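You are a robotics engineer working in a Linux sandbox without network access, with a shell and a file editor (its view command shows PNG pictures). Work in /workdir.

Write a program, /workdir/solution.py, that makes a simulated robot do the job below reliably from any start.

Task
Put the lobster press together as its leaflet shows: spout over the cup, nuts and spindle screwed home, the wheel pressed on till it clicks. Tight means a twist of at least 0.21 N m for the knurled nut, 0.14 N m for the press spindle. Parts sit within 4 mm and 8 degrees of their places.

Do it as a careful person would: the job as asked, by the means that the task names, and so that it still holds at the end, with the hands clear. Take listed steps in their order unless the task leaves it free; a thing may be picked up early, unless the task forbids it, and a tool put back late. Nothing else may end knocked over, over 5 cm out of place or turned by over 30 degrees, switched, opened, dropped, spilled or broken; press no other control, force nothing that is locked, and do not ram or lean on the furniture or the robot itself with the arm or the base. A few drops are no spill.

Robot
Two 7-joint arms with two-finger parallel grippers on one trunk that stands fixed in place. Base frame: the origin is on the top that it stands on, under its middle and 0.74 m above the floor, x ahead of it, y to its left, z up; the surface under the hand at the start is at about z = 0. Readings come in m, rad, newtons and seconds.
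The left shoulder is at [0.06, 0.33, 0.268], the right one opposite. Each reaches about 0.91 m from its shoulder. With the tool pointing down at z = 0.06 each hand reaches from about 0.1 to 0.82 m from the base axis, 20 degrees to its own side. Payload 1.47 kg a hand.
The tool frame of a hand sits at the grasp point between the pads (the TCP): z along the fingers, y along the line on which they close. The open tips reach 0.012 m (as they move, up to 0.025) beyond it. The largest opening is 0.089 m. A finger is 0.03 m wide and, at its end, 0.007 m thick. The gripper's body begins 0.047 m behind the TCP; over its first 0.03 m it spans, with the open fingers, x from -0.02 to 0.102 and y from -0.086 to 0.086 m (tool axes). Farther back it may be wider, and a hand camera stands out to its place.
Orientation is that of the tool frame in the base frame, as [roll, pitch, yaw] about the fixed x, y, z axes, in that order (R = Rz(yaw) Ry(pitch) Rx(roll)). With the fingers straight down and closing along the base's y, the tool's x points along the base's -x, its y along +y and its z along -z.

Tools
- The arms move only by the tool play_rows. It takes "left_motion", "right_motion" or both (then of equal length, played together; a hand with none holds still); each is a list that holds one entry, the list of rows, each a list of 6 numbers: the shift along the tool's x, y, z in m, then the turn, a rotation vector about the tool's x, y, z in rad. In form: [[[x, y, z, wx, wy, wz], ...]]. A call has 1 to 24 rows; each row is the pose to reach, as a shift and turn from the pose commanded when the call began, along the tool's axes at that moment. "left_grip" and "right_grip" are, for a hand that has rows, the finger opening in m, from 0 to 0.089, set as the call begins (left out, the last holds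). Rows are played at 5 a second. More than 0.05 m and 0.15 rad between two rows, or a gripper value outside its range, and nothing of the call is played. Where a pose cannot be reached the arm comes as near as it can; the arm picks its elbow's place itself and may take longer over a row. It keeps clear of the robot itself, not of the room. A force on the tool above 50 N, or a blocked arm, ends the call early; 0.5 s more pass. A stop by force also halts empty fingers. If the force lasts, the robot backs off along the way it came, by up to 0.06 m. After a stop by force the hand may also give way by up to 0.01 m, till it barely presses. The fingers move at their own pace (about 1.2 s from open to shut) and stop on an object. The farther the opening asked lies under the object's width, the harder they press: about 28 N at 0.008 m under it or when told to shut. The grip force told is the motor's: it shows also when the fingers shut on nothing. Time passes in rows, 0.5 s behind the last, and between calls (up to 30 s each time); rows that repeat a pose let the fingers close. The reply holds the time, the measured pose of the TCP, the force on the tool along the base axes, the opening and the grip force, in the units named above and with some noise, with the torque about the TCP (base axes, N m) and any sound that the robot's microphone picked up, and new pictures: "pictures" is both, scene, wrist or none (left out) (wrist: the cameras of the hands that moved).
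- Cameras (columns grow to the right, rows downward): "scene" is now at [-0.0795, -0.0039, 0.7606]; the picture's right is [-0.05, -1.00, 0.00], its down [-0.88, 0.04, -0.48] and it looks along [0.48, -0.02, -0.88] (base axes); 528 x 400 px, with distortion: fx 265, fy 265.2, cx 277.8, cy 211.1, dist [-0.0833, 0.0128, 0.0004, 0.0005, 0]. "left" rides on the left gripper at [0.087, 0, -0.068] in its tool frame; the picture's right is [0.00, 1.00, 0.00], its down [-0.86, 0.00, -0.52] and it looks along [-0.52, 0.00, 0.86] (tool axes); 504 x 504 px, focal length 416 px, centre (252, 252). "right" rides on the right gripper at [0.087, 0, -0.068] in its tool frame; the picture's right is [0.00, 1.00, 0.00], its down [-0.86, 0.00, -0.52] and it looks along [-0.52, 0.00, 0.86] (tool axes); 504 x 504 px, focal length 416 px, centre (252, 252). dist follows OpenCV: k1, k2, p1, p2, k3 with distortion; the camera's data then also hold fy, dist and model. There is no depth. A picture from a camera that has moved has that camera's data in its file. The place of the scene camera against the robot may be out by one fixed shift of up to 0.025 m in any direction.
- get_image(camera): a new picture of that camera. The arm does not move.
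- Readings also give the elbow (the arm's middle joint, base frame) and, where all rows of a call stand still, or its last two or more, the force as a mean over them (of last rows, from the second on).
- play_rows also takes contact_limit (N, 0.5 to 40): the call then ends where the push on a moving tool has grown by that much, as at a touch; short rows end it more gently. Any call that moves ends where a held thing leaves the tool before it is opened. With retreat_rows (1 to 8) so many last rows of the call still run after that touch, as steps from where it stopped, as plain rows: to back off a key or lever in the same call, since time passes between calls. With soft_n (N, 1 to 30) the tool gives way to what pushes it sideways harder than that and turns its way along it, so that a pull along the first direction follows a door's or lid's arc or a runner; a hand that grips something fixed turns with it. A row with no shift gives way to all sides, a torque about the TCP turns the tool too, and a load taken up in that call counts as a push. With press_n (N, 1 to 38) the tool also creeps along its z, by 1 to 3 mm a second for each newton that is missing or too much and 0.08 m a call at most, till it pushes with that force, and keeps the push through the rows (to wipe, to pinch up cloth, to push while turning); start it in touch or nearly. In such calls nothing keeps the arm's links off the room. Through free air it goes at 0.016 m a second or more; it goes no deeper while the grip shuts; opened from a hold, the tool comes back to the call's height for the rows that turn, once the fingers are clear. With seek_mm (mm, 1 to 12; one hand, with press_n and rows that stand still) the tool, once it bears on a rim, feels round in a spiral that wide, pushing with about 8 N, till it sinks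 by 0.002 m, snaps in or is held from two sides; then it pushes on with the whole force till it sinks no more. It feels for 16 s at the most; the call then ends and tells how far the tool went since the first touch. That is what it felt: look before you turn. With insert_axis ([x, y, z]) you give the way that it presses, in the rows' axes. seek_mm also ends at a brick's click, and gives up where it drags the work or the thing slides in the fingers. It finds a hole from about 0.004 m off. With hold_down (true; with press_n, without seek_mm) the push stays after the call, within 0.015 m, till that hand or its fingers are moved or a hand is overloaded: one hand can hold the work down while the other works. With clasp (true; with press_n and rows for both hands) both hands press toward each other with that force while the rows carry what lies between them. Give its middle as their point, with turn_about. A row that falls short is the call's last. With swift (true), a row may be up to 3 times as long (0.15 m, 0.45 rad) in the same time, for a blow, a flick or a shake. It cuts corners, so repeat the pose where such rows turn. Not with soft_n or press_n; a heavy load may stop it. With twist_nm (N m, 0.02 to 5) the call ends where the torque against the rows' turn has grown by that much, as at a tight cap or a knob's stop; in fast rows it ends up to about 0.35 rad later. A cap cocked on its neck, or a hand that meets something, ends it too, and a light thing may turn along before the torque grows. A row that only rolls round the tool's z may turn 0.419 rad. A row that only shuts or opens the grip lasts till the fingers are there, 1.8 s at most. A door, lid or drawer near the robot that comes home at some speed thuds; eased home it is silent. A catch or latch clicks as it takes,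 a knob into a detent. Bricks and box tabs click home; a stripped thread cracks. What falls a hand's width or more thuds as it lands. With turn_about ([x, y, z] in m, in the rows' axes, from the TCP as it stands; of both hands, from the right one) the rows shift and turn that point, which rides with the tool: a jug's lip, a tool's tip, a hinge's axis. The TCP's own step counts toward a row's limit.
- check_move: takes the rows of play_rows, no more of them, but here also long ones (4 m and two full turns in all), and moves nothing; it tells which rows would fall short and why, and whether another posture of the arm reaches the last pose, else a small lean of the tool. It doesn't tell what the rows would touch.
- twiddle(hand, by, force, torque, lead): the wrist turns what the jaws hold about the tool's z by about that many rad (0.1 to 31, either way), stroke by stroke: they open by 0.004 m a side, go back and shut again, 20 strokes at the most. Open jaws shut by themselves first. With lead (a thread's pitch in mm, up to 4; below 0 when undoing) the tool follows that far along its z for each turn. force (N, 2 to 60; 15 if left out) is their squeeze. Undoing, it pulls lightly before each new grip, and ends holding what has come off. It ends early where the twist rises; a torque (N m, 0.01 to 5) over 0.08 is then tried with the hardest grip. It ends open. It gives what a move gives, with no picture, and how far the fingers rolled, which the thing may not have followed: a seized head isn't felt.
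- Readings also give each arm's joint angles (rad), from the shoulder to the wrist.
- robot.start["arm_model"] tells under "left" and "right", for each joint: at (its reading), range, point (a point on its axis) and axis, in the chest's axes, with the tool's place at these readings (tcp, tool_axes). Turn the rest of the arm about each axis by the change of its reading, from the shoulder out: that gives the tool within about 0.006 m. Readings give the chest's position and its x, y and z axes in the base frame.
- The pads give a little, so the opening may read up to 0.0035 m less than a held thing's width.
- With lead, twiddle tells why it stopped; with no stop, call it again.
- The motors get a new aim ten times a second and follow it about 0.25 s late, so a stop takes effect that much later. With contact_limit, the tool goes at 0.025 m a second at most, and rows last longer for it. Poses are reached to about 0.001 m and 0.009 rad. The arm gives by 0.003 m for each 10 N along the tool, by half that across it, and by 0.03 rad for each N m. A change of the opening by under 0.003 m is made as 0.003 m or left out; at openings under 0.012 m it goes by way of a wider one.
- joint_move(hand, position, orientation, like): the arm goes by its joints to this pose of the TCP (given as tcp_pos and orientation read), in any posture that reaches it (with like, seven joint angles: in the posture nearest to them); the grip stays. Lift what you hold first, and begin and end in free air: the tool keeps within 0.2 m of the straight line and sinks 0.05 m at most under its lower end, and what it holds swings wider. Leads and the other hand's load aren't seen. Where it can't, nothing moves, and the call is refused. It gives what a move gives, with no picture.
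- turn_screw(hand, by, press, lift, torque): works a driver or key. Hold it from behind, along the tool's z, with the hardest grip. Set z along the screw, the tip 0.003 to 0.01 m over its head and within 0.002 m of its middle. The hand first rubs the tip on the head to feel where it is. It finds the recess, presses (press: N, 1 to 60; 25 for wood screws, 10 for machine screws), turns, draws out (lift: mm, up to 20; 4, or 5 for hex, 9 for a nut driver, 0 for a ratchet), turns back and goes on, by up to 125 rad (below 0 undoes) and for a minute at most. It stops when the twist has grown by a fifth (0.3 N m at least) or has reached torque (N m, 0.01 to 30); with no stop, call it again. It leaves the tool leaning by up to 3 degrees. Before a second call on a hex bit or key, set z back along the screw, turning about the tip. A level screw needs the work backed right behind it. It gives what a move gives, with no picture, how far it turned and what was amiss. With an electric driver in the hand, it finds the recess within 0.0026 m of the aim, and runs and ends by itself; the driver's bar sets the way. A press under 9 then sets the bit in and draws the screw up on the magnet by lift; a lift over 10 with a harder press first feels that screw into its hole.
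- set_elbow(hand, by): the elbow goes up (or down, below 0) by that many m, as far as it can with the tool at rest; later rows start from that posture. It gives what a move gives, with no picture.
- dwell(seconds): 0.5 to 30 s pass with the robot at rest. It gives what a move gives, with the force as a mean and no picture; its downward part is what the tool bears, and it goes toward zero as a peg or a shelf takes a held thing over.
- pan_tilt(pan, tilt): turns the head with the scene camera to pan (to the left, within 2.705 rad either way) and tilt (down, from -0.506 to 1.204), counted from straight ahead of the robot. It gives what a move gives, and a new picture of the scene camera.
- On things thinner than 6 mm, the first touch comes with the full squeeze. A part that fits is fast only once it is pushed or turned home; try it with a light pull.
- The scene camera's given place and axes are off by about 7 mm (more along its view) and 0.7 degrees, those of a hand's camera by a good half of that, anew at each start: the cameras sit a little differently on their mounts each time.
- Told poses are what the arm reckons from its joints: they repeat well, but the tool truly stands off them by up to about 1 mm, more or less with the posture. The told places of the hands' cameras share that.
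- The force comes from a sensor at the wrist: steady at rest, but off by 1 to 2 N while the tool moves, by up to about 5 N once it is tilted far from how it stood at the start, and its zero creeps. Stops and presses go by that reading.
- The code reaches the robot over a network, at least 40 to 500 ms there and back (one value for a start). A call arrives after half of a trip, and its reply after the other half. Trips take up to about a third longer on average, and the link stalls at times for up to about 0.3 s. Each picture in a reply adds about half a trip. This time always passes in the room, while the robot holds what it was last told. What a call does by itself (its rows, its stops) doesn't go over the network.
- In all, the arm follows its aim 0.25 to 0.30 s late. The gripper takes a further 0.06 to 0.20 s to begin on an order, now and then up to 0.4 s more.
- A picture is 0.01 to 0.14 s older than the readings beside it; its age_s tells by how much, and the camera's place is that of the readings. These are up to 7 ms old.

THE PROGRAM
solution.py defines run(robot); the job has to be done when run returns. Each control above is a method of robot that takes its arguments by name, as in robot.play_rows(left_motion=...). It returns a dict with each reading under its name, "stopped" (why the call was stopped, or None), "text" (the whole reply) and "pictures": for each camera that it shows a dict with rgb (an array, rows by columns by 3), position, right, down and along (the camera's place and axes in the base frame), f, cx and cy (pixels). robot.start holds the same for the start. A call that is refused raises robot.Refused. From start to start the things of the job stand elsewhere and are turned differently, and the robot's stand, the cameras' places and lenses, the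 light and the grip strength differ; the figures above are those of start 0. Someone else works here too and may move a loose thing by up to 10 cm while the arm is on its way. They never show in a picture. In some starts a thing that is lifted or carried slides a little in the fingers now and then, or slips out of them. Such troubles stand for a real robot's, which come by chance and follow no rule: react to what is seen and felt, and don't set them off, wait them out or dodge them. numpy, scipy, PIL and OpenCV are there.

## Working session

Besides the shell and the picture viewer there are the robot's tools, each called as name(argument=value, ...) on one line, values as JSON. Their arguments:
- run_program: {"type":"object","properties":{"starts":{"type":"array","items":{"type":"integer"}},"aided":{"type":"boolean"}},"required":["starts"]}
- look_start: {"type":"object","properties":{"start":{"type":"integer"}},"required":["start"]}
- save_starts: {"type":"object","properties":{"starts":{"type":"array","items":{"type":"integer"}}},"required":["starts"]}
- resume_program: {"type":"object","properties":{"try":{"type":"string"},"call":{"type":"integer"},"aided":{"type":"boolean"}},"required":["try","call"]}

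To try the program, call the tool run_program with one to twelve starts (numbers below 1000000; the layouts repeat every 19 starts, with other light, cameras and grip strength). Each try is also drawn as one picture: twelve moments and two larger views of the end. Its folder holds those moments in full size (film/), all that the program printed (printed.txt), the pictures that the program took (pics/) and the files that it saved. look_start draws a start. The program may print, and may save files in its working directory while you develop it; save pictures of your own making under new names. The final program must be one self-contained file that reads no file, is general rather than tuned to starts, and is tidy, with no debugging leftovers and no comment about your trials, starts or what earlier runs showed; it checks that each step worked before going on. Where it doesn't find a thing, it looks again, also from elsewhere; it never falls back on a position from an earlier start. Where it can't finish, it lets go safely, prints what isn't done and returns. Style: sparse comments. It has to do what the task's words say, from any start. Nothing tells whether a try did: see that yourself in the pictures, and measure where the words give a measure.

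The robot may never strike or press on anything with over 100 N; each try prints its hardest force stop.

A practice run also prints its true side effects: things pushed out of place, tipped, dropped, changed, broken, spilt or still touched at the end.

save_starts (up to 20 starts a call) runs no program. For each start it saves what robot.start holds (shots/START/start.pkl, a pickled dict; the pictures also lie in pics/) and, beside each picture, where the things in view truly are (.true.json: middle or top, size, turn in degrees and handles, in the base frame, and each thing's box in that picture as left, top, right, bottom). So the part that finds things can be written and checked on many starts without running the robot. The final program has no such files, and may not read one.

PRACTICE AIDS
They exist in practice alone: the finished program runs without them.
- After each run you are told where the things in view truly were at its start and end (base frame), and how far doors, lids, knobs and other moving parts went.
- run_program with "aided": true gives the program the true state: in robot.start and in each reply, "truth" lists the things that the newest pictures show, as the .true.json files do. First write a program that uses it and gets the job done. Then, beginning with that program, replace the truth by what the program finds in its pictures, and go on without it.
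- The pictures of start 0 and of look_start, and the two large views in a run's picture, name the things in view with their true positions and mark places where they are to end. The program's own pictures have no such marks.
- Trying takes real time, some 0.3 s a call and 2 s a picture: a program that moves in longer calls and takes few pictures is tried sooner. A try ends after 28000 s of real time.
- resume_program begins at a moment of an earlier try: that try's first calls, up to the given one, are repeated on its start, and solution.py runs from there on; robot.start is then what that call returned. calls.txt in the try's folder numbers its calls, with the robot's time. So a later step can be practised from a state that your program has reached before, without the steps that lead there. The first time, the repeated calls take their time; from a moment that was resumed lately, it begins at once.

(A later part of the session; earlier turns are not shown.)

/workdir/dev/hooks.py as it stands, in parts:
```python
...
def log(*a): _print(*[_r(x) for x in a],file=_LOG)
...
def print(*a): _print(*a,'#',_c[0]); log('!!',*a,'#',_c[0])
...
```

View /workdir/runs/022_start13/film.png

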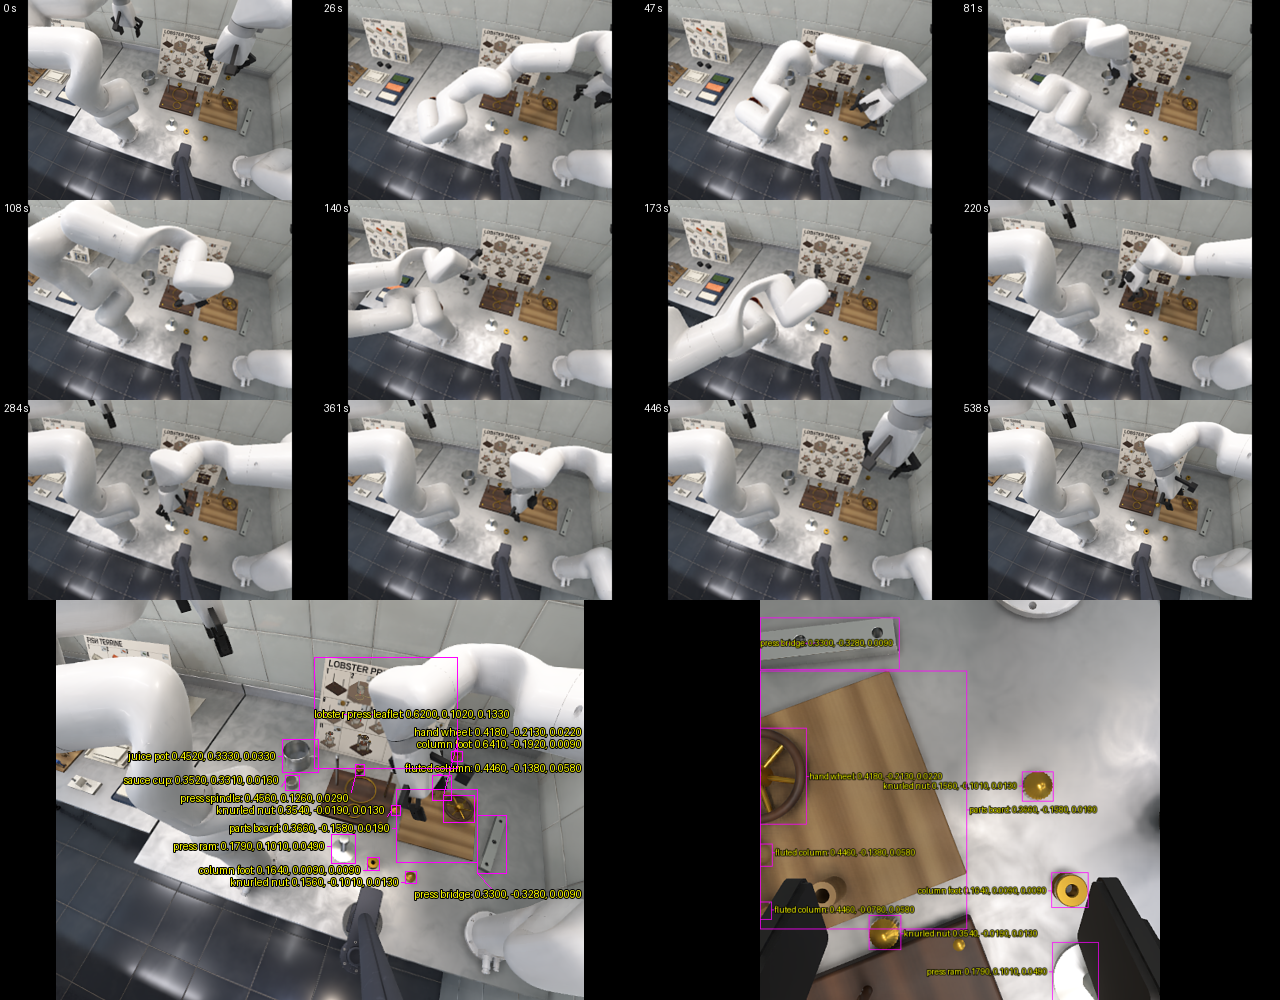

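```bash
cd /workdir; grep -B1 -A14 "nut: can't" runs/021_start1/log.txt | cut -c1-220; echo; grep -A22 "nut: can't" runs/021_start2/log.txt | head -24| cut -c1-220; echo; grep -A8 "slid # 240" runs/021_start15/log.txt | cut -c1-200; grep -h "slid #\|sought" runs/021*/log.txt | awk '{print}' | grep -v "stopped in row [3456]" | cut -c1-150; python - <<'E'
import glob,re
for f in sorted(glob.glob('/workdir/runs/021*/log.txt')):
    s=open(f).read()
    print(f[-16:-8],'inspect scores',sorted(float(m[1]) for m in re.finditer(r'inspect \[.*?\] \S+ (\S+)',s))[:4],'confirm',sorted(float(m[1]) for m in re.finditer(r'confirm \[.*?\] (\S+)',s))[:4], re.findall(r'search views (\d+ \d+ cpu \d+)',s)[:1])
E
```

```text
   inspect [0.4803, -0.302, 0.079] 0.001 0.79 1.0 55
!! The nut: can't be grasped where it seems to be. # 266
  search views 56 58 cpu 4.409 t 806.0 [('nut', [327.7, -36.9, 16.8], 0.545, 0.85)] missing []
== nut left cost 2.113 lean 0.6 True # 272
   confirm [0.1, -0.9, 2.9] 0.832 0.573 1.0 59
   confirm [0.2, 0.6, -1.7] 0.667 0.57 1.0 60
    gripped # 279 t 822.1 [-0.2, -0.2, 0.2] [-3.0, 2.0, -6.0] F [0.6, -0.2, -0.4] gap 28.8 []
   inhand [0.3036, -0.0123, -0.5875] [0.0025, 0.4051, -0.0092] 0.439 0.313 61
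   inhand [0.9, -0.0, -1.2] [0.3, 6.8, -0.3] 0.46 1.46 61
   TRUE-before [-0.6035, 0.3724, 0.0609] TRUE-est [-0.9071, 0.3847, 0.6483] tilt true 0 est 0.7
    entered # 287 t 834.9 [-0.4, -0.0, -0.9] [-2.0, 1.0, 1.0] F [0.2, -0.7, -0.1] gap 28.8 ['stopped in row 6']
   inspect [-0.7, -1.1, -0.4] 0.001 0.733 1.0 62
    twiddle # 294 t 905.0 [0.0, -0.2, 6.0] [7.0, 3.0, 706.0] F [0.6, -0.5, -0.5] gap 44.0 ['fingers rolled: 14.992', 'strokes: 7']
    twiddle # 297 t 969.4 [-0.1, 0.4, 1.8] [-2.0, 17.0, 1410.0] F [0.5, -0.6, -0.2] gap 44.0 ['fingers rolled: 14.992', 'strokes: 7']
    twiddle # 301 t 1010.8 [-0.2, 0.0, 0.6] [3.0, -4.0, 701.0] F [0.4, -0.4, -0.5] gap 43.2 ['fingers rolled: 7.906', 'strokes: 5', 'stopped: the twist at the wrist rose to the torque asked for']
    twiddle # 303 t 1036.6 [-0.6, -0.4, -0.1] [2.0, -2.0, -793.0] F [0.3, -0.3, -0.6] gap 43.6 ['fingers rolled: 1.361', 'strokes: 4', 'stopped: the twist at the wrist rose to the torque asked for']

!! The nut: can't be grasped where it seems to be. # 307
  search views 62 63 cpu 2.41 t 874.1 [('nut', [470.0, -262.7, 12.2], 0.0, 0.8)] missing []
!! The nut: can't be grasped where it seems to be. # 311
  search views 64 65 cpu 2.422 t 884.9 [('nut', [469.9, -263.0, 12.2], 0.0, 0.827)] missing []
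!! The nut: can't be grasped where it seems to be. # 315
  search views 66 67 cpu 2.448 t 896.7 [('nut', [469.8, -263.0, 12.3], 0.0, 0.763)] missing []
== nut right cost 5.181 lean 0.35 True # 319
   confirm [-0.2482, 0.6587, 0.0442] 0.827 0.0 1.0 68
   confirm [0.1263, -0.1296, 0.6367] 0.734 0.0 1.0 69
    gripped # 326 t 914.6 [-0.1, -0.2, -0.6] [1.0, 7.0, -1.0] F [-0.3, 0.2, 1.3] gap 28.8 []
   inhand [0.1895, 0.1428, 0.009] [-0.2475, -0.2091, 0.0567] 0.613 12.944 70
   inhand [0.1005, 0.2389, 0.1178] [-2.7, -13.1, -0.7] 0.616 13.295 70
   TRUE-before [0.0285, -0.3392, -0.1605] TRUE-est [-0.161, -0.482, -0.1695] tilt true 0 est 0.4
    entered # 333 t 926.0 [-0.6, 0.2, 0.1] [4.0, 1.0, 0.0] F [0.4, 1.0, 1.0] gap 28.5 ['stopped in row 6']
   inspect [-0.6669, -0.0329, -0.0073] 0.001 0.746 1.0 71
    twiddle # 341 t 989.6 [-0.4, -0.3, 4.3] [-1.0, 12.0, -2442.0] F [0.2, 0.6, 0.3] gap 42.3 ['fingers rolled: 14.992', 'strokes: 6']
    twiddle # 343 t 1044.2 [-0.4, 0.0, 1.3] [-0.0, 10.0, 1394.0] F [0.3, 0.6, 0.6] gap 42.3 ['fingers rolled: 14.992', 'strokes: 6']
    twiddle # 345 t 1091.7 [-0.1, -0.1, -0.5] [5.0, -6.0, -2564.0] F [0.4, 0.5, 0.7] gap 42.9 ['fingers rolled: 8.046', 'strokes: 5', 'stopped: the twist at the wrist rose to the torque asked for']
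    twiddle # 347 t 1121.7 [-0.2, 0.3, -0.6] [-2.0, 14.0, 2647.0] F [0.3, 0.3, 0.7] gap 42.9 ['fingers rolled: 3.718', 'strokes: 4', 'stopped: the twist at the wrist rose to the torque asked for']
   inspect [-0.3994, -0.6996, 0.0831] 0.001 0.761 1.0 72
== spindle right cost 2.151 lean 0.6 True # 349
   confirm [-0.6709, 0.2345, -0.1406] 0.759 0.0 1.0 73
   confirm [-0.5873, -0.0138, -0.6296] 0.694 0.001 1.0 74
    gripped # 356 t 1140.2 [0.5, -0.2, 0.0] [1.0, 4.0, -0.0] F [0.7, -0.1, 1.7] gap 27.6 []

    slid # 240 t 557.8 [0.8, 0.0, 8.0] [-8.0, -2.0, -3.0] F [-3.1, 1.6, 6.6] gap 29.9 []
    slid # 243 t 562.0 [0.4, 0.3, -0.1] [-8.0, -2.0, -2.0] F [0.5, -0.5, -2.4] gap 29.9 ['stopped in row 5']
   inspect [1.1, 0.1, 0.2] 0.005 0.775 0.862 59
== nut left cost 0.533 lean 0.0 True # 246
   confirm [-1.9, 0.4, 0.6] 0.783 0.0 1.0 60
   confirm [0.0625, -0.1366, 0.0106] 0.757 0.0 1.0 61
    gripped # 253 t 579.4 [0.4, -0.3, 0.6] [5.0, 5.0, 2.0] F [0.5, -0.6, -0.1] gap 28.4 []
   inhand [-0.1901, -0.018, -0.1164] [0.1726, -0.5327, -0.0061] 0.639 13.195 62
   inhand [-0.8137, -0.0482, 0.6005] [1.6, -22.3, 0.1] 0.679 15.935 62
    slid # 142 t 347.4 [-0.2, 0.5, -0.4] [-3.0, -4.0, 0.0] F [-3.4, -4.6, 3.8] gap 31.6 []
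    sought # 156 t 402.5 [-0.7, 0.1, 65.8] [5.0, 5.0, 0.0] F [0.0, -0.5, -0.7] gap 31.2 ['the right tool went since the first touch: [-0.0008, -0.0003
    sought # 153 t 405.0 [-3.1, 1.3, 67.8] [-6.0, -5.0, -5.0] F [0.1, 0.4, -0.4] gap 30.7 ['the right tool went since the first touch: [-0.004, 0.0016
    slid # 237 t 554.2 [0.7, -0.1, 8.3] [-6.0, -3.0, -4.0] F [-1.5, -1.4, 2.8] gap 29.9 []
    slid # 240 t 557.8 [0.8, 0.0, 8.0] [-8.0, -2.0, -3.0] F [-3.1, 1.6, 6.6] gap 29.9 []
    slid # 248 t 599.8 [0.3, 0.2, 17.9] [-2.0, -0.0, -3.0] F [1.4, 0.6, -1.9] gap 30.1 ['stopped in row 2']
    slid # 249 t 612.0 [0.5, -0.3, 8.7] [4.0, -0.0, -4.0] F [0.6, 1.4, -3.2] gap 30.0 ['stopped in row 2']
    slid # 252 t 616.3 [0.5, -0.3, 8.7] [2.0, -0.0, -4.0] F [0.5, 0.8, -3.4] gap 30.0 ['stopped in row 2']
    slid # 255 t 620.0 [0.5, -0.3, 8.7] [2.0, -0.0, -6.0] F [-1.0, -3.5, 4.4] gap 30.0 []
1_start1 inspect scores [0.673, 0.707, 0.719, 0.726] confirm [0.394, 0.667, 0.684, 0.688] ['7 10 cpu 56']
_start12 inspect scores [0.665, 0.73, 0.73, 0.756] confirm [0.611, 0.671, 0.689, 0.72] ['7 9 cpu 51']
_start13 inspect scores [0.656, 0.716, 0.718, 0.72] confirm [0.549, 0.635, 0.643, 0.664] ['7 13 cpu 40']
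_start15 inspect scores [0.605, 0.696, 0.743, 0.747] confirm [0.467, 0.677, 0.702, 0.707] ['7 11 cpu 67']
_start16 inspect scores [0.601, 0.658, 0.691, 0.705] confirm [0.514, 0.621, 0.655, 0.664] ['7 10 cpu 38']
1_start2 inspect scores [0.663, 0.664, 0.736, 0.746] confirm [0.657, 0.694, 0.71, 0.717] ['7 10 cpu 41']
1_start4 inspect scores [0.593, 0.596, 0.604, 0.65] confirm [0.46, 0.548, 0.557, 0.582] ['7 10 cpu 31']
1_start5 inspect scores [] confirm [] []
1_start8 inspect scores [] confirm [0.378, 0.629, 0.666, 0.686] ['7 9 cpu 45']
1_start9 inspect scores [0.704, 0.734, 0.746, 0.756] confirm [0.464, 0.625, 0.665, 0.679] ['7 10 cpu 36']
```

```bash
cd /workdir && wc -l src/*.py && cat src/a_util.py src/d_kin.py src/e_world.py
```

```text
   106 src/a_util.py
   237 src/b_shape.py
    75 src/b_tparts.py
   241 src/c_vision.py
   100 src/d_kin.py
    87 src/e_world.py
   273 src/f_hand.py
   167 src/f_spot.py
   265 src/g_eyes.py
   183 src/h_grasp.py
   357 src/j_job.py
  2091 total
"""Assembles the lobster press with two arms, guided by the hand cameras and by touch."""
import copy
import itertools
import math
from contextlib import contextmanager, suppress
from functools import cache, cached_property

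import cv2
import numpy as np
from scipy.spatial.transform import Rotation

HANDS = ("left", "right")
UP = np.array([0.0, 0.0, 1.0])
DOWN = np.diag([-1.0, 1.0, -1.0])
MM = 0.001


def vec(*values):
    return np.array(values, float)


def norm(v):
    return np.linalg.norm(v, axis=-1)


def unit(v):
    return v / np.maximum(norm(v)[..., None], 1e-12)


def rot(w):
    return Rotation.from_rotvec(w).as_matrix()


def rotvec(R):
    return Rotation.from_matrix(R).as_rotvec()


def yaw_rot(a):
    return rot(UP * a)


def heading(a):
    return vec(math.cos(a), math.sin(a), 0.0)


def wrap(a):
    return (a + math.pi) % math.tau - math.pi


def angle(a, b):
    return math.atan2(norm(np.cross(a, b)), a @ b)


def swing(a, b):
    """The smallest rotation that takes direction a to direction b."""
    axis = np.cross(a, b)
    if norm(axis) < 1e-9:
        axis = np.cross(a, [0.6, 0.8, 0.0] if abs(a[2]) > 0.5 else UP)
    return rot(unit(axis) * angle(a, b))


class Pose:
    def __init__(self, p=(0, 0, 0), R=np.eye(3)):
        self.p, self.R = np.array(p, float), np.array(R, float)

    def __matmul__(self, other):
        return Pose(self.p + self.R @ other.p, self.R @ other.R)

    def __call__(self, points):
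        return np.asarray(points) @ self.R.T + self.p

    def local(self, points):
        return (np.asarray(points) - self.p) @ self.R

    def inv(self):
        return Pose(-self.p @ self.R, self.R.T)

    def shifted(self, d):
        return Pose(self.p + d, self.R)

    def raised(self, dz):
        return self.shifted(UP * dz)

    def turned(self, R, about=None):
        about = self.p if about is None else about
        return Pose(about + R @ (self.p - about), R @ self.R)

    def toward(self, other, s):
        return Pose(self.p + s * (other.p - self.p), rot(s * rotvec(other.R @ self.R.T)) @ self.R)

    def gap_to(self, other):
        return norm(other.p - self.p), norm(rotvec(other.R @ self.R.T))

    @property
    def axis(self):
        return self.R[:, 2]

    @property
    def yaw(self):
        return math.atan2(self.R[1, 0], self.R[0, 0])


def tool_down(yaw, lean=0.0):
    """Fingers down with the camera facing along yaw; lean swings the tips toward that heading."""
    return yaw_rot(yaw) @ rot([0, -lean, 0]) @ DOWN


# ---------------------------------------------------------------- arms

# Link, place at zero joint angles (from the foot of the right arm) and radius, in mm.
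LINK_BALLS = np.array([
    (0, 0, 0, 40, 50), (0, 0, 0, 105, 50), (0, 0, 0, 170, 50), (0, 0, 0, 268, 52), (0, 0, 45, 268, 50),
    (1, 0, 80, 268, 53), (1, 0, 80, 330, 53), (1, 0, 80, 385, 53), (1, 0, 0, 385, 52),
    (2, 0, 0, 450, 48), (2, 12, 10, 510, 48), (2, 45, 15, 561, 52), (2, 52, -30, 561, 45),
    (3, 52, -80, 561, 48), (3, 15, -60, 605, 46), (3, -25, -40, 640, 46), (3, -25, 0, 650, 50),
    (3, -25, 0, 710, 48), (4, -25, 0, 765, 48), (4, -25, -45, 830, 39), (4, -25, -60, 903, 43),
    (5, -25, 0, 903, 45), (5, -101, 0, 895, 50), (5, -101, 0, 950, 43)], float)
TRUNK_BALLS = slice(0, 9)
WRIST_BALLS = slice(21, 24)


class Arm:
    def __init__(self, model, chest):
        self.limits = np.array(model["range"])
        self.axes, self.points = unit(np.array(model["axis"])), np.array(model["point"]) + chest
        R, t = self.frames(-np.array([model["at"]]))
        R, t = R[0], t[0]
        self.axes = np.einsum("jab,jb->ja", R, self.axes)
        self.points = np.einsum("jab,jb->ja", R, self.points) + t
        self.zero = Pose(t[6], R[6]) @ Pose(model["tcp"] + chest, np.array(model["tool_axes"]).T)
        self.foot = self.points[0] * [1, 1, 0]
        self.side = np.sign(self.foot[1])
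        self.link = LINK_BALLS[:, 0].astype(int)
        self.centres = LINK_BALLS[:, 1:4] * [MM, -self.side * MM, MM] + self.foot
        self.radii = LINK_BALLS[:, 4] * MM

    def frames(self, q):
        """Each link's displacement from its place at zero angles, for a batch of postures."""
        turns = rot((q[:, :, None] * self.axes).reshape(-1, 3)).reshape(-1, 7, 3, 3)
        shifts = self.points - np.einsum("njab,jb->nja", turns, self.points)
        for j in range(1, 7):
            shifts[:, j] = shifts[:, j - 1] + np.einsum("nab,nb->na", turns[:, j - 1], shifts[:, j])
            turns[:, j] = turns[:, j - 1] @ turns[:, j]
        return turns, shifts

    def tools(self, q):
        R, t = self.frames(q)
        return R[:, 6] @ self.zero.p + t[:, 6], R[:, 6] @ self.zero.R

    def tool(self, q):
        p, R = self.tools(q[None])
        return Pose(p[0], R[0])

    def balls(self, q):
        R, t = self.frames(q)
        return np.einsum("nkab,kb->nka", R[:, self.link], self.centres) + t[:, self.link]

    def solve(self, pose, seeds, hold_elbow=False, rounds=12):
        """Damped least squares from each seed; returns the postures and which of them are valid."""
        q = np.array(seeds, float)
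        for i in range(rounds + 1):
            R, t = self.frames(q)
            p = R[:, 6] @ self.zero.p + t[:, 6]
            miss = np.c_[pose.p - p, 0.3 * rotvec(pose.R @ (R[:, 6] @ self.zero.R).transpose(0, 2, 1))]
            if i == rounds or norm(miss).max() < 2e-5:
                break
            axes = np.einsum("njab,jb->nja", R, self.axes)
            points = np.einsum("njab,jb->nja", R, self.points) + t
            J = np.concatenate([np.cross(axes, p[:, None] - points), 0.3 * axes], 2)
            if hold_elbow:
                J[:, 2] = 0
            H = J.transpose(0, 2, 1) @ J + np.eye(6) * (1e-5 + 0.02 * norm(miss) ** 2)[:, None, None]
            step = (J @ np.linalg.solve(H, miss[:, :, None]))[:, :, 0]
            q += step / np.maximum(1, np.abs(step).max(1) / 0.6)[:, None]
        if hold_elbow:
            q[:, 0::2] = wrap(q[:, 0::2])
        return q, (norm(miss) < 3e-4) & (self.slack(q) > 0.03)

    def slack(self, q):
        return np.minimum(q - self.limits[:, 0], self.limits[:, 1] - q).min(-1)

    def postures(self, pose):
        """Elbow-up postures that reach the pose, spread over the elbow's swing."""
        swings = np.arange(-1.6, 1.61, 0.2)
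        d = pose.p - 0.25 * pose.axis - self.foot
        bearing = -self.side * math.atan2(d[1], d[0])
        seeds = np.tile(vec(0, -0.4, 0, 2.1, 0, 1.4, 0), (len(swings), 1))
        if norm(d[:2]) > 0.5:
            seeds[:, [1, 3]] = 0.5, 1.4
        seeds[:, 2], seeds[:, 0] = swings, bearing - swings
        x = np.einsum("nab,a->nb", self.tools(seeds)[1], pose.R[:, 0])
        seeds[:, 6] = np.arctan2(x[:, 1], x[:, 0]) * (self.axes[6] @ self.zero.axis)
        q, good = self.solve(pose, seeds, hold_elbow=True, rounds=20)
        return q[good]

    def follow(self, q, poses):
        """The postures that straight moves through the poses lead to, or None."""
        path = []
        for pose in poses:
            found, good = self.solve(pose, [q])
            if not good[0]:
                return None
            q = found[0]
            path.append(q)



# ---------------------------------------------------------------- what is where

CAMERA = vec(0.087, 0, -0.068)
MAST = Thing(Shape("mast", [Lathe([(0, 0), (57, 0), (57, 100), (0, 100)]), Block((-100, -26, 75), (86, 26, 125)),
                            Tube([(0, 0, 110), (-100, 0, 560), (-100, 0, 760)], 40)], [], math.tau, 8), Pose())
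# The room as seen from the press, which is fixed to the bench: side wall, back wall, end of the bench.
SIDE_WALL, BACK_WALL, BENCH_END = -0.595, 0.36, 0.62
BENCH_FRONT = -0.08


class Balls:
    def __init__(self, centres, radii):
        self.centres, self.radii = centres, radii

    def __add__(self, other):
        return Balls(np.concatenate([self.centres, other.centres], -2), np.r_[self.radii, other.radii])

    def at(self, *poses):
        return Balls(np.array([pose(self.centres) for pose in poses]), self.radii)

    def distance(self, points):
        nearest = 9.0
        for centre, radius in zip(self.centres.reshape(-1, 3), self.radii):
            nearest = np.minimum(nearest, norm(points - centre) - radius)
        return nearest

    def hides(self, points, eye):
        way, offsets = points - eye, self.centres.reshape(-1, 3) - eye
        s = np.clip(way @ offsets.T / (norm(way) ** 2)[:, None], 0, 1)
        return (norm(s[..., None] * way[:, None] - offsets) < self.radii).any(1)


def gripper_balls(gap, fingers=True):
    half, tip = gap / 2 / MM, tip_depth(gap) / MM
    out, back = (np.interp(gap, [0, 0.032, 0.089], v) for v in ([54, 68, 88], [-40, -47, -68]))
    side = [(0, out - 10, back - 3, 14), (0, (out + 30) / 2, (back - 93) / 2, 14), (5, 11, -69, 23), (5, 32, -69, 23),
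            (3, 22, -100, 35), (0, 17, -130, 40), (-44, 9, -96, 19), (-44, 9, -112, 19), (0, 12, -172, 44)]
    side += [(x, half + 12, tip - 48, 12) for x in (-5, 5)] + [(0, (half + out) / 2, (tip + back - 51) / 2, 13)]
    if fingers:
        side += [(x, half + 3.25, tip - z, 3.3) for x in (-12.7, -6.3, 0, 6.3, 12.7) for z in (3.3, 9, 16, 24, 33)]
        side += [(x, half + 7.5, tip - z, 6) for x in (-3, 3) for z in (17, 28, 39)]
    side = np.array(side)
    balls = np.vstack([side, side * [1, -1, 1, 1], [(94, 0, -83, 24), (68, 0, -101, 11), (52, 0, -112, 11)]]) * MM
    return Balls(balls[:, :3], balls[:, 3])


class World:
    def __init__(self):
        self.base = self.board = self.leaflet = None
        self.loose, self.placed = [], []

    def things(self, but=None):
        known = [MAST, self.base, self.board, self.leaflet, *self.placed, *self.loose]
        return [t for t in known if t is not None and t is not but]

    def missing(self, shape):
        return KIT[shape] - sum(t.shape is shape for t in self.loose + self.placed)

    def walls(self, points):
        x, y, z = np.moveaxis(self.base.pose.local(points), -1, 0)
        beyond = np.maximum(np.maximum(BENCH_END - y, z - 0.3), 0.14 - points[..., 0])
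        return np.minimum(np.minimum(y - SIDE_WALL, BACK_WALL - x), beyond)

    def floor(self, points):
        """The height of the top under each point; NaN off the bench."""
        height = np.zeros(len(points))
        for thing in (self.board, self.base):
            if thing is not None:
                plate = thing.shape.solids[0]
                height[plate.distance(thing.pose.local(points * [1, 1, 0] + 0.005 * UP)) < 0] = plate.high[2]
        y = self.base.pose.local(points)[:, 1]
        return np.where((self.walls(points) > 0.01) & (y < BENCH_END) & (points[:, 0] > BENCH_FRONT), height, np.nan)

    def clearance(self, balls, but=None, also=()):
        """How far each set of balls stays from everything except the table top, up to 4 cm."""
        points, radii = balls.centres, np.broadcast_to(balls.radii, balls.centres.shape[:-1])
        room = np.minimum(self.walls(points) - 0.012 - radii, 0.04)
        for thing in self.things(but):
            near = norm(points - thing.middle) < thing.shape.size + radii + 0.04
            if near.any():
                spare = 0.006 if thing.shape is LEAFLET else 0.0
                room[near] = np.minimum(room[near], thing.distance(points[near]) - radii[near] - spare)
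        for other in also:
            room = np.minimum(room, other.distance(points) - radii - 0.02)
        return room.min(-1)
```

```bash
cd /workdir && cat src/f_hand.py src/f_spot.py
```

```text
# ---------------------------------------------------------------- moving a hand

WIDE = 0.089
CRUISE = 0.125


class Setback(Exception):
    """A step didn't work out and may be tried afresh."""


class Moved(Setback):
    """A part lies otherwise than was planned for."""


class Lost(Setback):
    """A part is no longer where it was."""

    def __init__(self, shape, near, reason):
        super().__init__(reason)
        self.shape, self.near = shape, near


def glide(a, b, turn=None, pivot=None, step=0.036):
    """Rows from pose a to pose b, easing in and out; with a pivot the way bends round it."""
    quat = Rotation.from_matrix(b.R @ a.R.T).as_quat()
    twist = wrap(2 * math.atan2(quat[2], quat[3]))
    tilt = rotvec(yaw_rot(-twist) @ b.R @ a.R.T)
    turn = twist + math.tau * (turn or 0)
    bend = 0.0 if pivot is None else wrap(math.atan2(*(b.p - pivot)[1::-1]) - math.atan2(*(a.p - pivot)[1::-1]))
    pivot = a.p if pivot is None else pivot
    first, last = a.p - pivot, yaw_rot(-bend) @ (b.p - pivot)
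    length = norm(last - first) + abs(bend) * max(norm(first[:2]), norm(last[:2]))
    count = math.ceil(max(length / step, (abs(turn) + norm(tilt)) / 0.135) + 1e-6)
    pace = np.r_[0.35, 0.7, np.ones(count - 2), 0.65, 0.3] if count > 1 else np.array([0.65, 0.35])
    return [Pose(pivot + yaw_rot(s * bend) @ (first + s * (last - first)), yaw_rot(s * turn) @ rot(s * tilt) @ a.R)
            for s in np.cumsum(pace) / pace.sum()]


class Hand:
    def __init__(self, name, link, world):
        self.name, self.link, self.world = name, link, world
        self.arm = Arm(link.state["arm_model"][name], np.array(link.state["chest position"]))
        self.mount = self.pose.inv() @ told_pose(link.state["pictures"][name])
        self.held = self.other = self.site = self.lens = None
        self.parked, self.pinch = False, 0.0

    def reading(self, key):
        return np.array(self.link.state[f"{self.name}_{key}"], float)

    @property
    def pose(self):
        return Pose(self.reading("tcp_pos"), Rotation.from_euler("xyz", self.reading("orientation")).as_matrix())

    @property
    def q(self):
        return self.reading("joint angles")

    @property
    def gap(self):
        return float(self.reading("finger_gap"))

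    def body(self, q=None):
        q = self.q if q is None else q
        links = Balls(self.arm.balls(q[None]), self.arm.radii)
        return links + gripper_balls(WIDE, fingers=False).at(self.arm.tool(q))

    def trunk(self):
        return Balls(self.arm.balls(self.q[None])[:, TRUNK_BALLS], self.arm.radii[TRUNK_BALLS])

    def outline(self, gap=None):
        balls = gripper_balls(self.gap if gap is None else gap)
        if self.held is None:
            return balls
        return balls + Balls(self.held.dots, np.zeros(len(self.held.dots)))

    def play(self, poses, grip=None, **options):
        """Plays the poses as rows; gives the reason if the robot stopped early."""
        for i in range(0, len(poses), 24):
            back = self.pose.inv()
            rows = [[float(x) for x in (*d.p, *rotvec(d.R))] for d in (back @ pose for pose in poses[i:i + 24])]
            motion = {f"{self.name}_motion": [rows]}
            if grip is not None:
                motion[f"{self.name}_grip"] = float(min(grip, WIDE))
            self.parked = False
            stopped = self.link.call("play_rows", **motion, **options).get("stopped")
            if self.held is not None and grip is None and (self.gap < self.pinch - 0.004 or "left the tool" in (stopped or "")):
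                self.dropped()
            if stopped:
                return stopped
        return None

    def dropped(self):
        held, self.held = self.held, None
        raise Lost(held.shape, self.pose(held.middle), "slipped out of the fingers")

    def move(self, goal, step=0.03, **options):
        return self.play(glide(self.pose, goal, step=step), **options)

    def settle(self, goal):
        """Moves to the goal and takes out what is left of the error."""
        for _ in range(3):
            self.move(goal)
            shift, turn = self.pose.gap_to(goal)
            if shift < 0.0006 and turn < 0.006:
                break

    def sink(self, height, step, limit):
        """Goes straight down to a height, or until something pushes back."""
        start = self.pose
        count = max(2, math.ceil((start.p[2] - height) / step))
        return self.play([start.raised((height - start.p[2]) * (i + 1) / count) for i in range(count)], contact_limit=limit)

    def seek(self, force, width):
        return self.play([self.pose] * 4, press_n=force, seek_mm=width, insert_axis=(-UP @ self.pose.R).tolist())

    def relax(self):
        """Gives way to the sideways force on the tool."""
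        self.link.call("dwell", seconds=0.5)
        push = self.reading("contact_force") * [1, 1, 0]
        self.move(self.pose.shifted(np.clip(0.00015 * push, -0.002, 0.002) + 0.001 * UP))

    def grip(self, gap):
        self.play([self.pose], grip=gap)

    def look(self):
        picture = self.link.call("get_image", camera=self.name)["pictures"][self.name]
        view = View(picture, self.pose @ self.mount)
        view.mount_on(self.pose, self.mount, self.gap)
        view.robot = self.other.body() + self.trunk()
        return view

    def elbow_room(self, postures, other=None):
        """The least clearance of the arm's links in each posture, from the room and from the robot itself."""
        centres, radii = self.arm.balls(postures), self.arm.radii
        moving = slice(TRUNK_BALLS.stop, None)
        room = self.world.clearance(Balls(centres[:, moving], radii[moving]), also=[other or self.other.body()])
        room = np.minimum(room, (centres[:, moving, 2] - radii[moving]).min(1) - 0.02)
        room = np.minimum(room, (self.world.walls(centres[:, 4:9] + UP) - radii[4:9]).min(1) + 0.005)
        p, R = self.arm.tools(postures)
        hand = gripper_balls(0.06, fingers=False)
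        near = np.concatenate([centres[:, WRIST_BALLS], hand.centres @ R.transpose(0, 2, 1) + p[:, None]], 1)
        apart = norm(near[:, :, None] - centres[:, None, :13]) - radii[:13] - np.r_[radii[WRIST_BALLS], hand.radii][:, None]
        return np.minimum(room, apart.min((1, 2)) - 0.01)

    def posture_for(self, pose, other=None):
        """A roomy, relaxed posture that reaches the pose, with its cost."""
        postures = self.arm.postures(pose)
        if not len(postures):
            return None, math.inf
        room, slack = self.elbow_room(postures, other), self.arm.slack(postures)
        cost = 0.3 * np.abs(postures[:, 2]) + 40 * (0.04 - room) + 3 * np.maximum(0.45 - slack, 0)
        cost[(room < 0.005) | (slack < 0.08)] = math.inf
        return postures[cost.argmin()], cost.min()

    def ways(self, start, goal):
        """Candidate ways to the goal as (rise, crossing, descent), the shortest first."""
        heights = [(max(start.p[2], goal.p[2]) + lift,) * 2 for lift in (0, 0.06, 0.13, 0.22)]
        heights += [(start.p[2] + a, goal.p[2] + b) for a, b in ((0, 0), (0.07, 0), (0, 0.07), (0.14, 0), (0, 0.14))]
        for first, last in sorted(heights, key=sum):
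            a, b = start.raised(first - start.p[2]), goal.raised(last - goal.p[2])
            rise, descent = (glide(x, y) if norm(x.p - y.p) > 0.002 else [] for x, y in ((start, a), (b, goal)))
            for pivot in (None, self.arm.foot):
                for crossing in sorted((glide(a, b, turn, pivot) for turn in (0, -1, 1)), key=len)[:2]:
                    yield rise, crossing, descent

    def route(self, q, goal, onward=(), gap=None):
        """Rows that take the hand from posture q to the goal, clear of everything, such that it can go onward."""
        start, outline, other = self.pose, self.outline(gap), self.other.body()
        onward = [p for a, b in zip([goal, *onward], onward) for p in glide(a, b)]
        ends = outline.at(start, goal)
        end_room = self.world.clearance(ends, also=[other]).min()
        floor = min(CRUISE, ends.centres[..., 2].min() - 0.005) if norm((goal.p - start.p)[:2]) < 0.08 else CRUISE
        first = self.elbow_room(q[None])[0]
        for rise, crossing, descent in self.ways(start, goal):
            rows = rise + crossing + descent
            balls = outline.at(*rows)
            across = slice(len(rise), len(rise) + len(crossing))
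            if balls.centres[across, :, 2].min() < floor:
                continue
            room = self.world.clearance(balls, also=[other])
            if room[across].min() < np.clip(end_room - 0.002, 0.008, 0.022) or room.min() < min(end_room - 0.002, 0.003):
                continue
            postures = self.arm.follow(q, rows + onward)
            if postures is not None and self.elbow_room(postures).min() >= min(first - 0.002, 0.004):
                return rows
        return None

    def regroup(self, goal, onward, gap):
        """Swings the elbow, with the hand in place, to a posture from which there is a route."""
        pose, q, outline = self.pose, self.q, self.outline()
        for posture in sorted(self.arm.postures(pose), key=lambda p: abs(p[2]) + 0.3 * abs(p[2] - q[2])):
            between = np.linspace(q, posture, 12)
            hands = outline.at(*(self.arm.tool(p) for p in between))
            if (np.abs(posture - q).max() > 2.2 or self.elbow_room(between).min() < min(0.008, self.elbow_room(q[None])[0])
                    or self.world.clearance(hands).min() < 0.02 or hands.centres[..., 2].min() < 0.08
                    or self.route(posture, goal, onward, gap) is None):
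                continue
            with suppress(Setback):
                self.link.call("joint_move", hand=self.name, position=pose.p.tolist(), like=posture.tolist(),
                               orientation=self.reading("orientation").tolist())
                return self.route(self.q, goal, onward, gap)
        return None

    def travel(self, goal, onward=(), grip=None, detour=True):
        gap = None if grip is None else max(grip, self.gap)
        rows = self.route(self.q, goal, onward, gap) or self.regroup(goal, onward, gap)
        if rows is None and detour:
            self.go_to_any(self.hubs(goal)) or self.park()
            return self.travel(goal, onward, grip, detour=False)
        if rows is None:
            raise Setback("no clear way for the arm")
        self.run_through(rows, grip)

    def run_through(self, rows, grip=None):
        stopped = self.play(rows, grip=grip)
        if stopped or self.pose.gap_to(rows[-1])[0] > 0.01:
            raise Setback(stopped or "the arm fell short")

    def parking(self):
        """Poses out of the other arm's way."""
        x, y = self.world.base.pose.p[:2]
        side = self.arm.side
        for out in (0.42, 0.36, 0.3):
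            aside = max(y + SIDE_WALL + 0.17, side * max(side * y + out, out))
            ahead = math.sqrt(max(0.42 ** 2 - (aside - self.arm.foot[1]) ** 2, 0.2 ** 2))
            for yaw in (1.6, -1.6, 2.4, -2.4):
                yield Pose((self.arm.foot[0] + ahead, aside, 0.41), tool_down(side * yaw))

    def parked_body(self):
        q = None if self.parked else self.posture_for(next(self.parking()), MAST)[0]
        return self.body(q)

    def hubs(self, near):
        """Roomy poses, in the direction of the given one, at which the elbow and the wrist are free."""
        out = unit((near.p - self.arm.foot) * [1, 1, 0])
        for aside, reach, turn in itertools.product((0, 0.5, -0.5), (0.45, 0.37), (0, 1.5, -1.5, 3)):
            pose = Pose(self.arm.foot + reach * yaw_rot(aside) @ out + 0.34 * UP, tool_down(near.yaw + math.pi + turn))
            q, strain = self.posture_for(pose)
            if strain < 1 and self.world.clearance(self.outline().at(pose))[0] > 0.035:
                yield pose

    def go_to_any(self, poses):
        for pose in poses:
            rows = self.route(self.q, pose)
            if rows is not None:
                self.run_through(rows)
                return True
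        return False

    def park(self):
        if not self.parked:
            spots = sorted(self.parking(), key=lambda p: self.pose.gap_to(p)[1] - 40 * self.arm.side * p.p[1])
            if not (self.go_to_any(spots) or self.go_to_any(self.hubs(self.pose)) and self.go_to_any(spots)):
                self.travel(spots[0], detour=False)
            self.parked = True


class Link:
    """The robot's controls, with the newest of every reading."""

    def __init__(self, robot):
        self.robot, self.state, self.sounds = robot, dict(robot.start), []

    def call(self, control, **arguments):
        try:
            reply = getattr(self.robot, control)(**arguments)
        except self.robot.Refused as refusal:
            raise Setback(f"{control} was refused ({refusal})") from refusal
        self.state.update(reply)
        self.sounds.append(str(reply.get("heard", "")))
        return reply


# ---------------------------------------------------------------- telling parts in pictures

LYING_STILL = vec(0.004, 0.004, 0.0007, 0.002, 0.002, 0.05)
PROPPED = vec(0.004, 0.004, 0.004, 0.15, 0.15, 0.08)
SMALL_BRASS = (FOOT, NUT, SPINDLE)


def coloured_right(view, thing):
    seen = view.shows(thing.dots) & ~thing.hides(thing.dots, view.pose.p)
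    stuffs = thing.shape.stuffs
    stuff = next(s for s in ("brass", "copper", "wood", "steel") if s in stuffs)
    u, v = view.project(thing.dots[seen & (stuffs == stuff)]).round().astype(int).T
    if len(u) < 3:
        return False
    yellow, red = view.yellow[v, u], view.red[v, u]
    brass, copper = np.mean(yellow - red > 0.2), np.mean((red > 0.33) & (red > 0.7 * yellow))
    return {"brass": brass > 0.25, "copper": copper > 0.3, "wood": np.mean(yellow > 0.15) > 0.5,
            "steel": brass < 0.4 and copper < 0.5}[stuff]


def parallax(views, point):
    ways = [point - view.pose.p for view in views]
    return max((angle(a, b) for a in ways for b in ways), default=0.0)


def convincing(thing):
    return thing.score > (0.52 if thing.shape in (COLUMN, WHEEL, SPINDLE) else 0.58)


class Spotter:
    """Finds the missing parts in the pictures that it is given. One seen from a single side is only a suspect."""

    def __init__(self, world):
        self.world, self.views, self.suspects = world, [], []

    def unexplained(self, view):
        """The pixels that no known thing accounts for."""
        lens = copy.copy(view)
        lens.free = view.free.copy()
        for thing in self.world.things():
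            if thing.shape in (BASE, BOARD):
                points = thing.pose(thing.shape.edges(thing.pose.local(view.pose.p))[0])
                for u, v in view.project(points[view.shows(points)]).round().astype(int).tolist():
                    cv2.circle(lens.free, (u, v), 3, 0, -1)
            else:
                for skin in thing.shape.skins:
                    lens.blank(thing.pose(skin), 2)
        return lens.free

    def witnesses(self, thing):
        """The views that show the thing best."""
        rated = []
        for view in self.views:
            seen, distance = view.shows(thing.dots), norm(thing.middle - view.pose.p)
            if seen.mean() > 0.3 and distance < 0.7:
                for cover in [view.robot, *self.world.things()]:
                    seen[seen] = ~cover.hides(thing.dots[seen], view.pose.p)
                if seen.mean() > (0.3 if thing.shape is BOARD else 0.5):
                    rated.append((seen.mean() / distance, view))
        views = []
        for _, view in sorted(rated, key=lambda r: -r[0]):
            if all(parallax([view, other], thing.middle) > 0.08 for other in views):
                views.append(view)
        return views[:4]

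    def overlap(self, thing, but=None):
        """How deep the thing reaches into the bench or into anything known."""
        near = [t for t in self.world.things(but) if norm(t.middle - thing.middle) < t.shape.size + thing.shape.size]
        twins = [0.01 for t in near if t.shape in KIT and norm(t.middle - thing.middle) < 0.02]
        return max([-thing.dots[:, 2].min(), *(-t.distance(thing.dots).min() for t in near), *twins])

    def with_spout(self, views, body):
        turned = [body.pose @ Pose(R=yaw_rot(a)) for a in np.arange(0, math.tau, 0.07)]
        traces = ([Trace(v, POT, pose, 2, keep=lambda p: p[:, 0] > 0.048) for v in views] for pose in turned)
        support = [sum(t.weight @ (t.support(pose) - 0.3) for t in some) for some, pose in zip(traces, turned)]
        support[0] += 2
        return Thing(POT, turned[np.argmax(support)])

    def laid_flat(self, thing):
        """The resting pose that is nearest to the thing's."""
        shape, pose = thing.shape, thing.pose
        tip = min((0, *shape.tips), key=lambda t: abs(math.radians(t) - thing.tilt))
        aside = unit(pose.axis * [1, 1, 0] + 1e-9)
        R = swing(pose.axis, math.cos(math.radians(tip)) * UP + math.sin(math.radians(tip)) * aside) @ pose.R
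        pose = Pose(thing.middle - R @ shape.middle, R)
        floor = 0.0 if shape is BOARD else np.nan_to_num(self.world.floor(thing.middle[None]))[0]
        return pose.raised(floor - pose(shape.skin)[:, 2].min())

    def refine(self, views, thing, width, but=None):
        """The best pose near the given one: lying flat or, if that tells clearly more, propped on something."""
        covers, shape = self.world.things(but), thing.shape
        flat = fit(views, shape, self.laid_flat(thing), LYING_STILL, width, covers)
        level = np.ptp(np.nan_to_num(self.world.floor(flat.dots))) < 0.001
        alone = all(t.distance(flat.dots + 0.006 * UP).min() > 0.002 for t in covers)
        if shape is BOARD or level and alone and flat.score > 0.64:
            return flat
        starts = [flat.pose, thing.pose]
        if shape.size < 0.04:
            starts += [flat.pose.turned(rot(0.45 * heading(a)), flat.middle).raised(0.004) for a in np.arange(6) * 1.05]
        propped = [fit(views, shape, pose, PROPPED, width, covers) for pose in starts]
        propped = max(propped, key=lambda t: t.evidence - 5000 * max(0, self.overlap(t, but) - 0.002))
        plausible = self.overlap(propped, but) < 0.0025 and propped.score > flat.score + 0.05
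        return propped if plausible or self.overlap(flat, but) > 0.002 else flat

    def hunches(self, view, shape, tips, centre, reach, free, count):
        """Poses that one view speaks for."""
        model = POT_BODY if shape is POT else shape
        slack = 3 if shape in (BRIDGE, BOARD) or len(tips) > 1 and shape not in SMALL_BRASS else 2
        pixel = norm(centre - view.pose.p) / view.f
        brass = cv2.blur(((view.yellow - view.red > 0.2) * free).astype(np.float32), (int(0.03 / pixel),) * 2)

        def floor(points):
            height = self.world.floor(points) * (shape is not BOARD)
            if shape in SMALL_BRASS:
                share = sample(brass, view.project(points + UP * (np.nan_to_num(height)[:, None] + 0.02))[None])[0]
                height[share < 0.1] = np.nan
            return height

        for hunch in sweep(view, model, model.rests(tips, 3 * slack * pixel), centre, reach, free, slack, count, floor):
            if hunch.score > 0.17 and coloured_right(view, hunch) and self.overlap(hunch) < 0.009:
                loose = PROPPED if shape in (WHEEL, BRIDGE) else LYING_STILL
                found = fit([view], model, hunch.pose, loose, 4, [view.robot, *self.world.things()])
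                if found.score > 0.45 and found.seen > 0.4:
                    yield Thing(shape, found.pose, found.score)

    def identify(self, view, hunch, free):
        """The best of all the readings of what lies there, judged in every view that shows it."""
        views, covers = self.witnesses(hunch) or [view], self.world.things()
        rivals = [hunch]
        if hunch.shape is POT:
            rivals = [self.with_spout(views, fit(views, POT_BODY, hunch.pose, LYING_STILL, 7, covers))]
        for shape in SMALL_BRASS if hunch.shape in SMALL_BRASS else ():
            place = view.at_height(view.project(hunch.middle), 0.02)
            for tip in (0, *shape.tips):
                rivals += self.hunches(view, shape, [tip], place, 0.025, free, 1)
        found = sorted((fit(views, r.shape, self.laid_flat(r), LYING_STILL, 7, covers) for r in rivals), key=lambda t: -t.evidence)
        best = max((self.refine(views, t, 6) for t in found[:3]), key=lambda t: t.evidence)
        best.backers = [v for v, score in zip(views, best.scores) if score > 0.5]
        return best

    def wanted(self, shape):
        return self.world.board is None if shape is BOARD else self.world.missing(shape) > 0

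    def study(self, view, upset=()):
        """Looks for everything that is missing; the `upset` shapes also lying down or upside down."""
        centre = view.at_height(view.centre - [0, 30], 0)
        for shape in filter(self.wanted, (BOARD, *KIT)):
            free, tried = self.unexplained(view), []
            tips = (0, *shape.tips) if shape in SMALL_BRASS or shape in upset else (0,)
            for hunch in self.hunches(view, shape, tips, centre, 0.3, free, 4):
                if not self.wanted(shape) or self.overlap(hunch) > 0.009 or any(norm(hunch.middle - p) < 0.025 for p in tried):
                    continue
                found = self.identify(view, hunch, free)
                if not convincing(found) or self.overlap(found) > 0.005 or not self.wanted(found.shape):
                    continue
                tried.append(found.middle)
                self.suspects = [s for s in self.suspects if s.shape is not found.shape or norm(s.middle - found.middle) > 0.03]
                if parallax(found.backers, found.middle) < 0.22:
                    self.suspects.append(found)
                elif shape is BOARD:
                    self.world.board = found
                else:
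                    self.world.loose.append(found)
        self.suspects = [s for s in self.suspects if self.wanted(s.shape) and self.overlap(s) < 0.005]
        view.vote_maps.clear()
```

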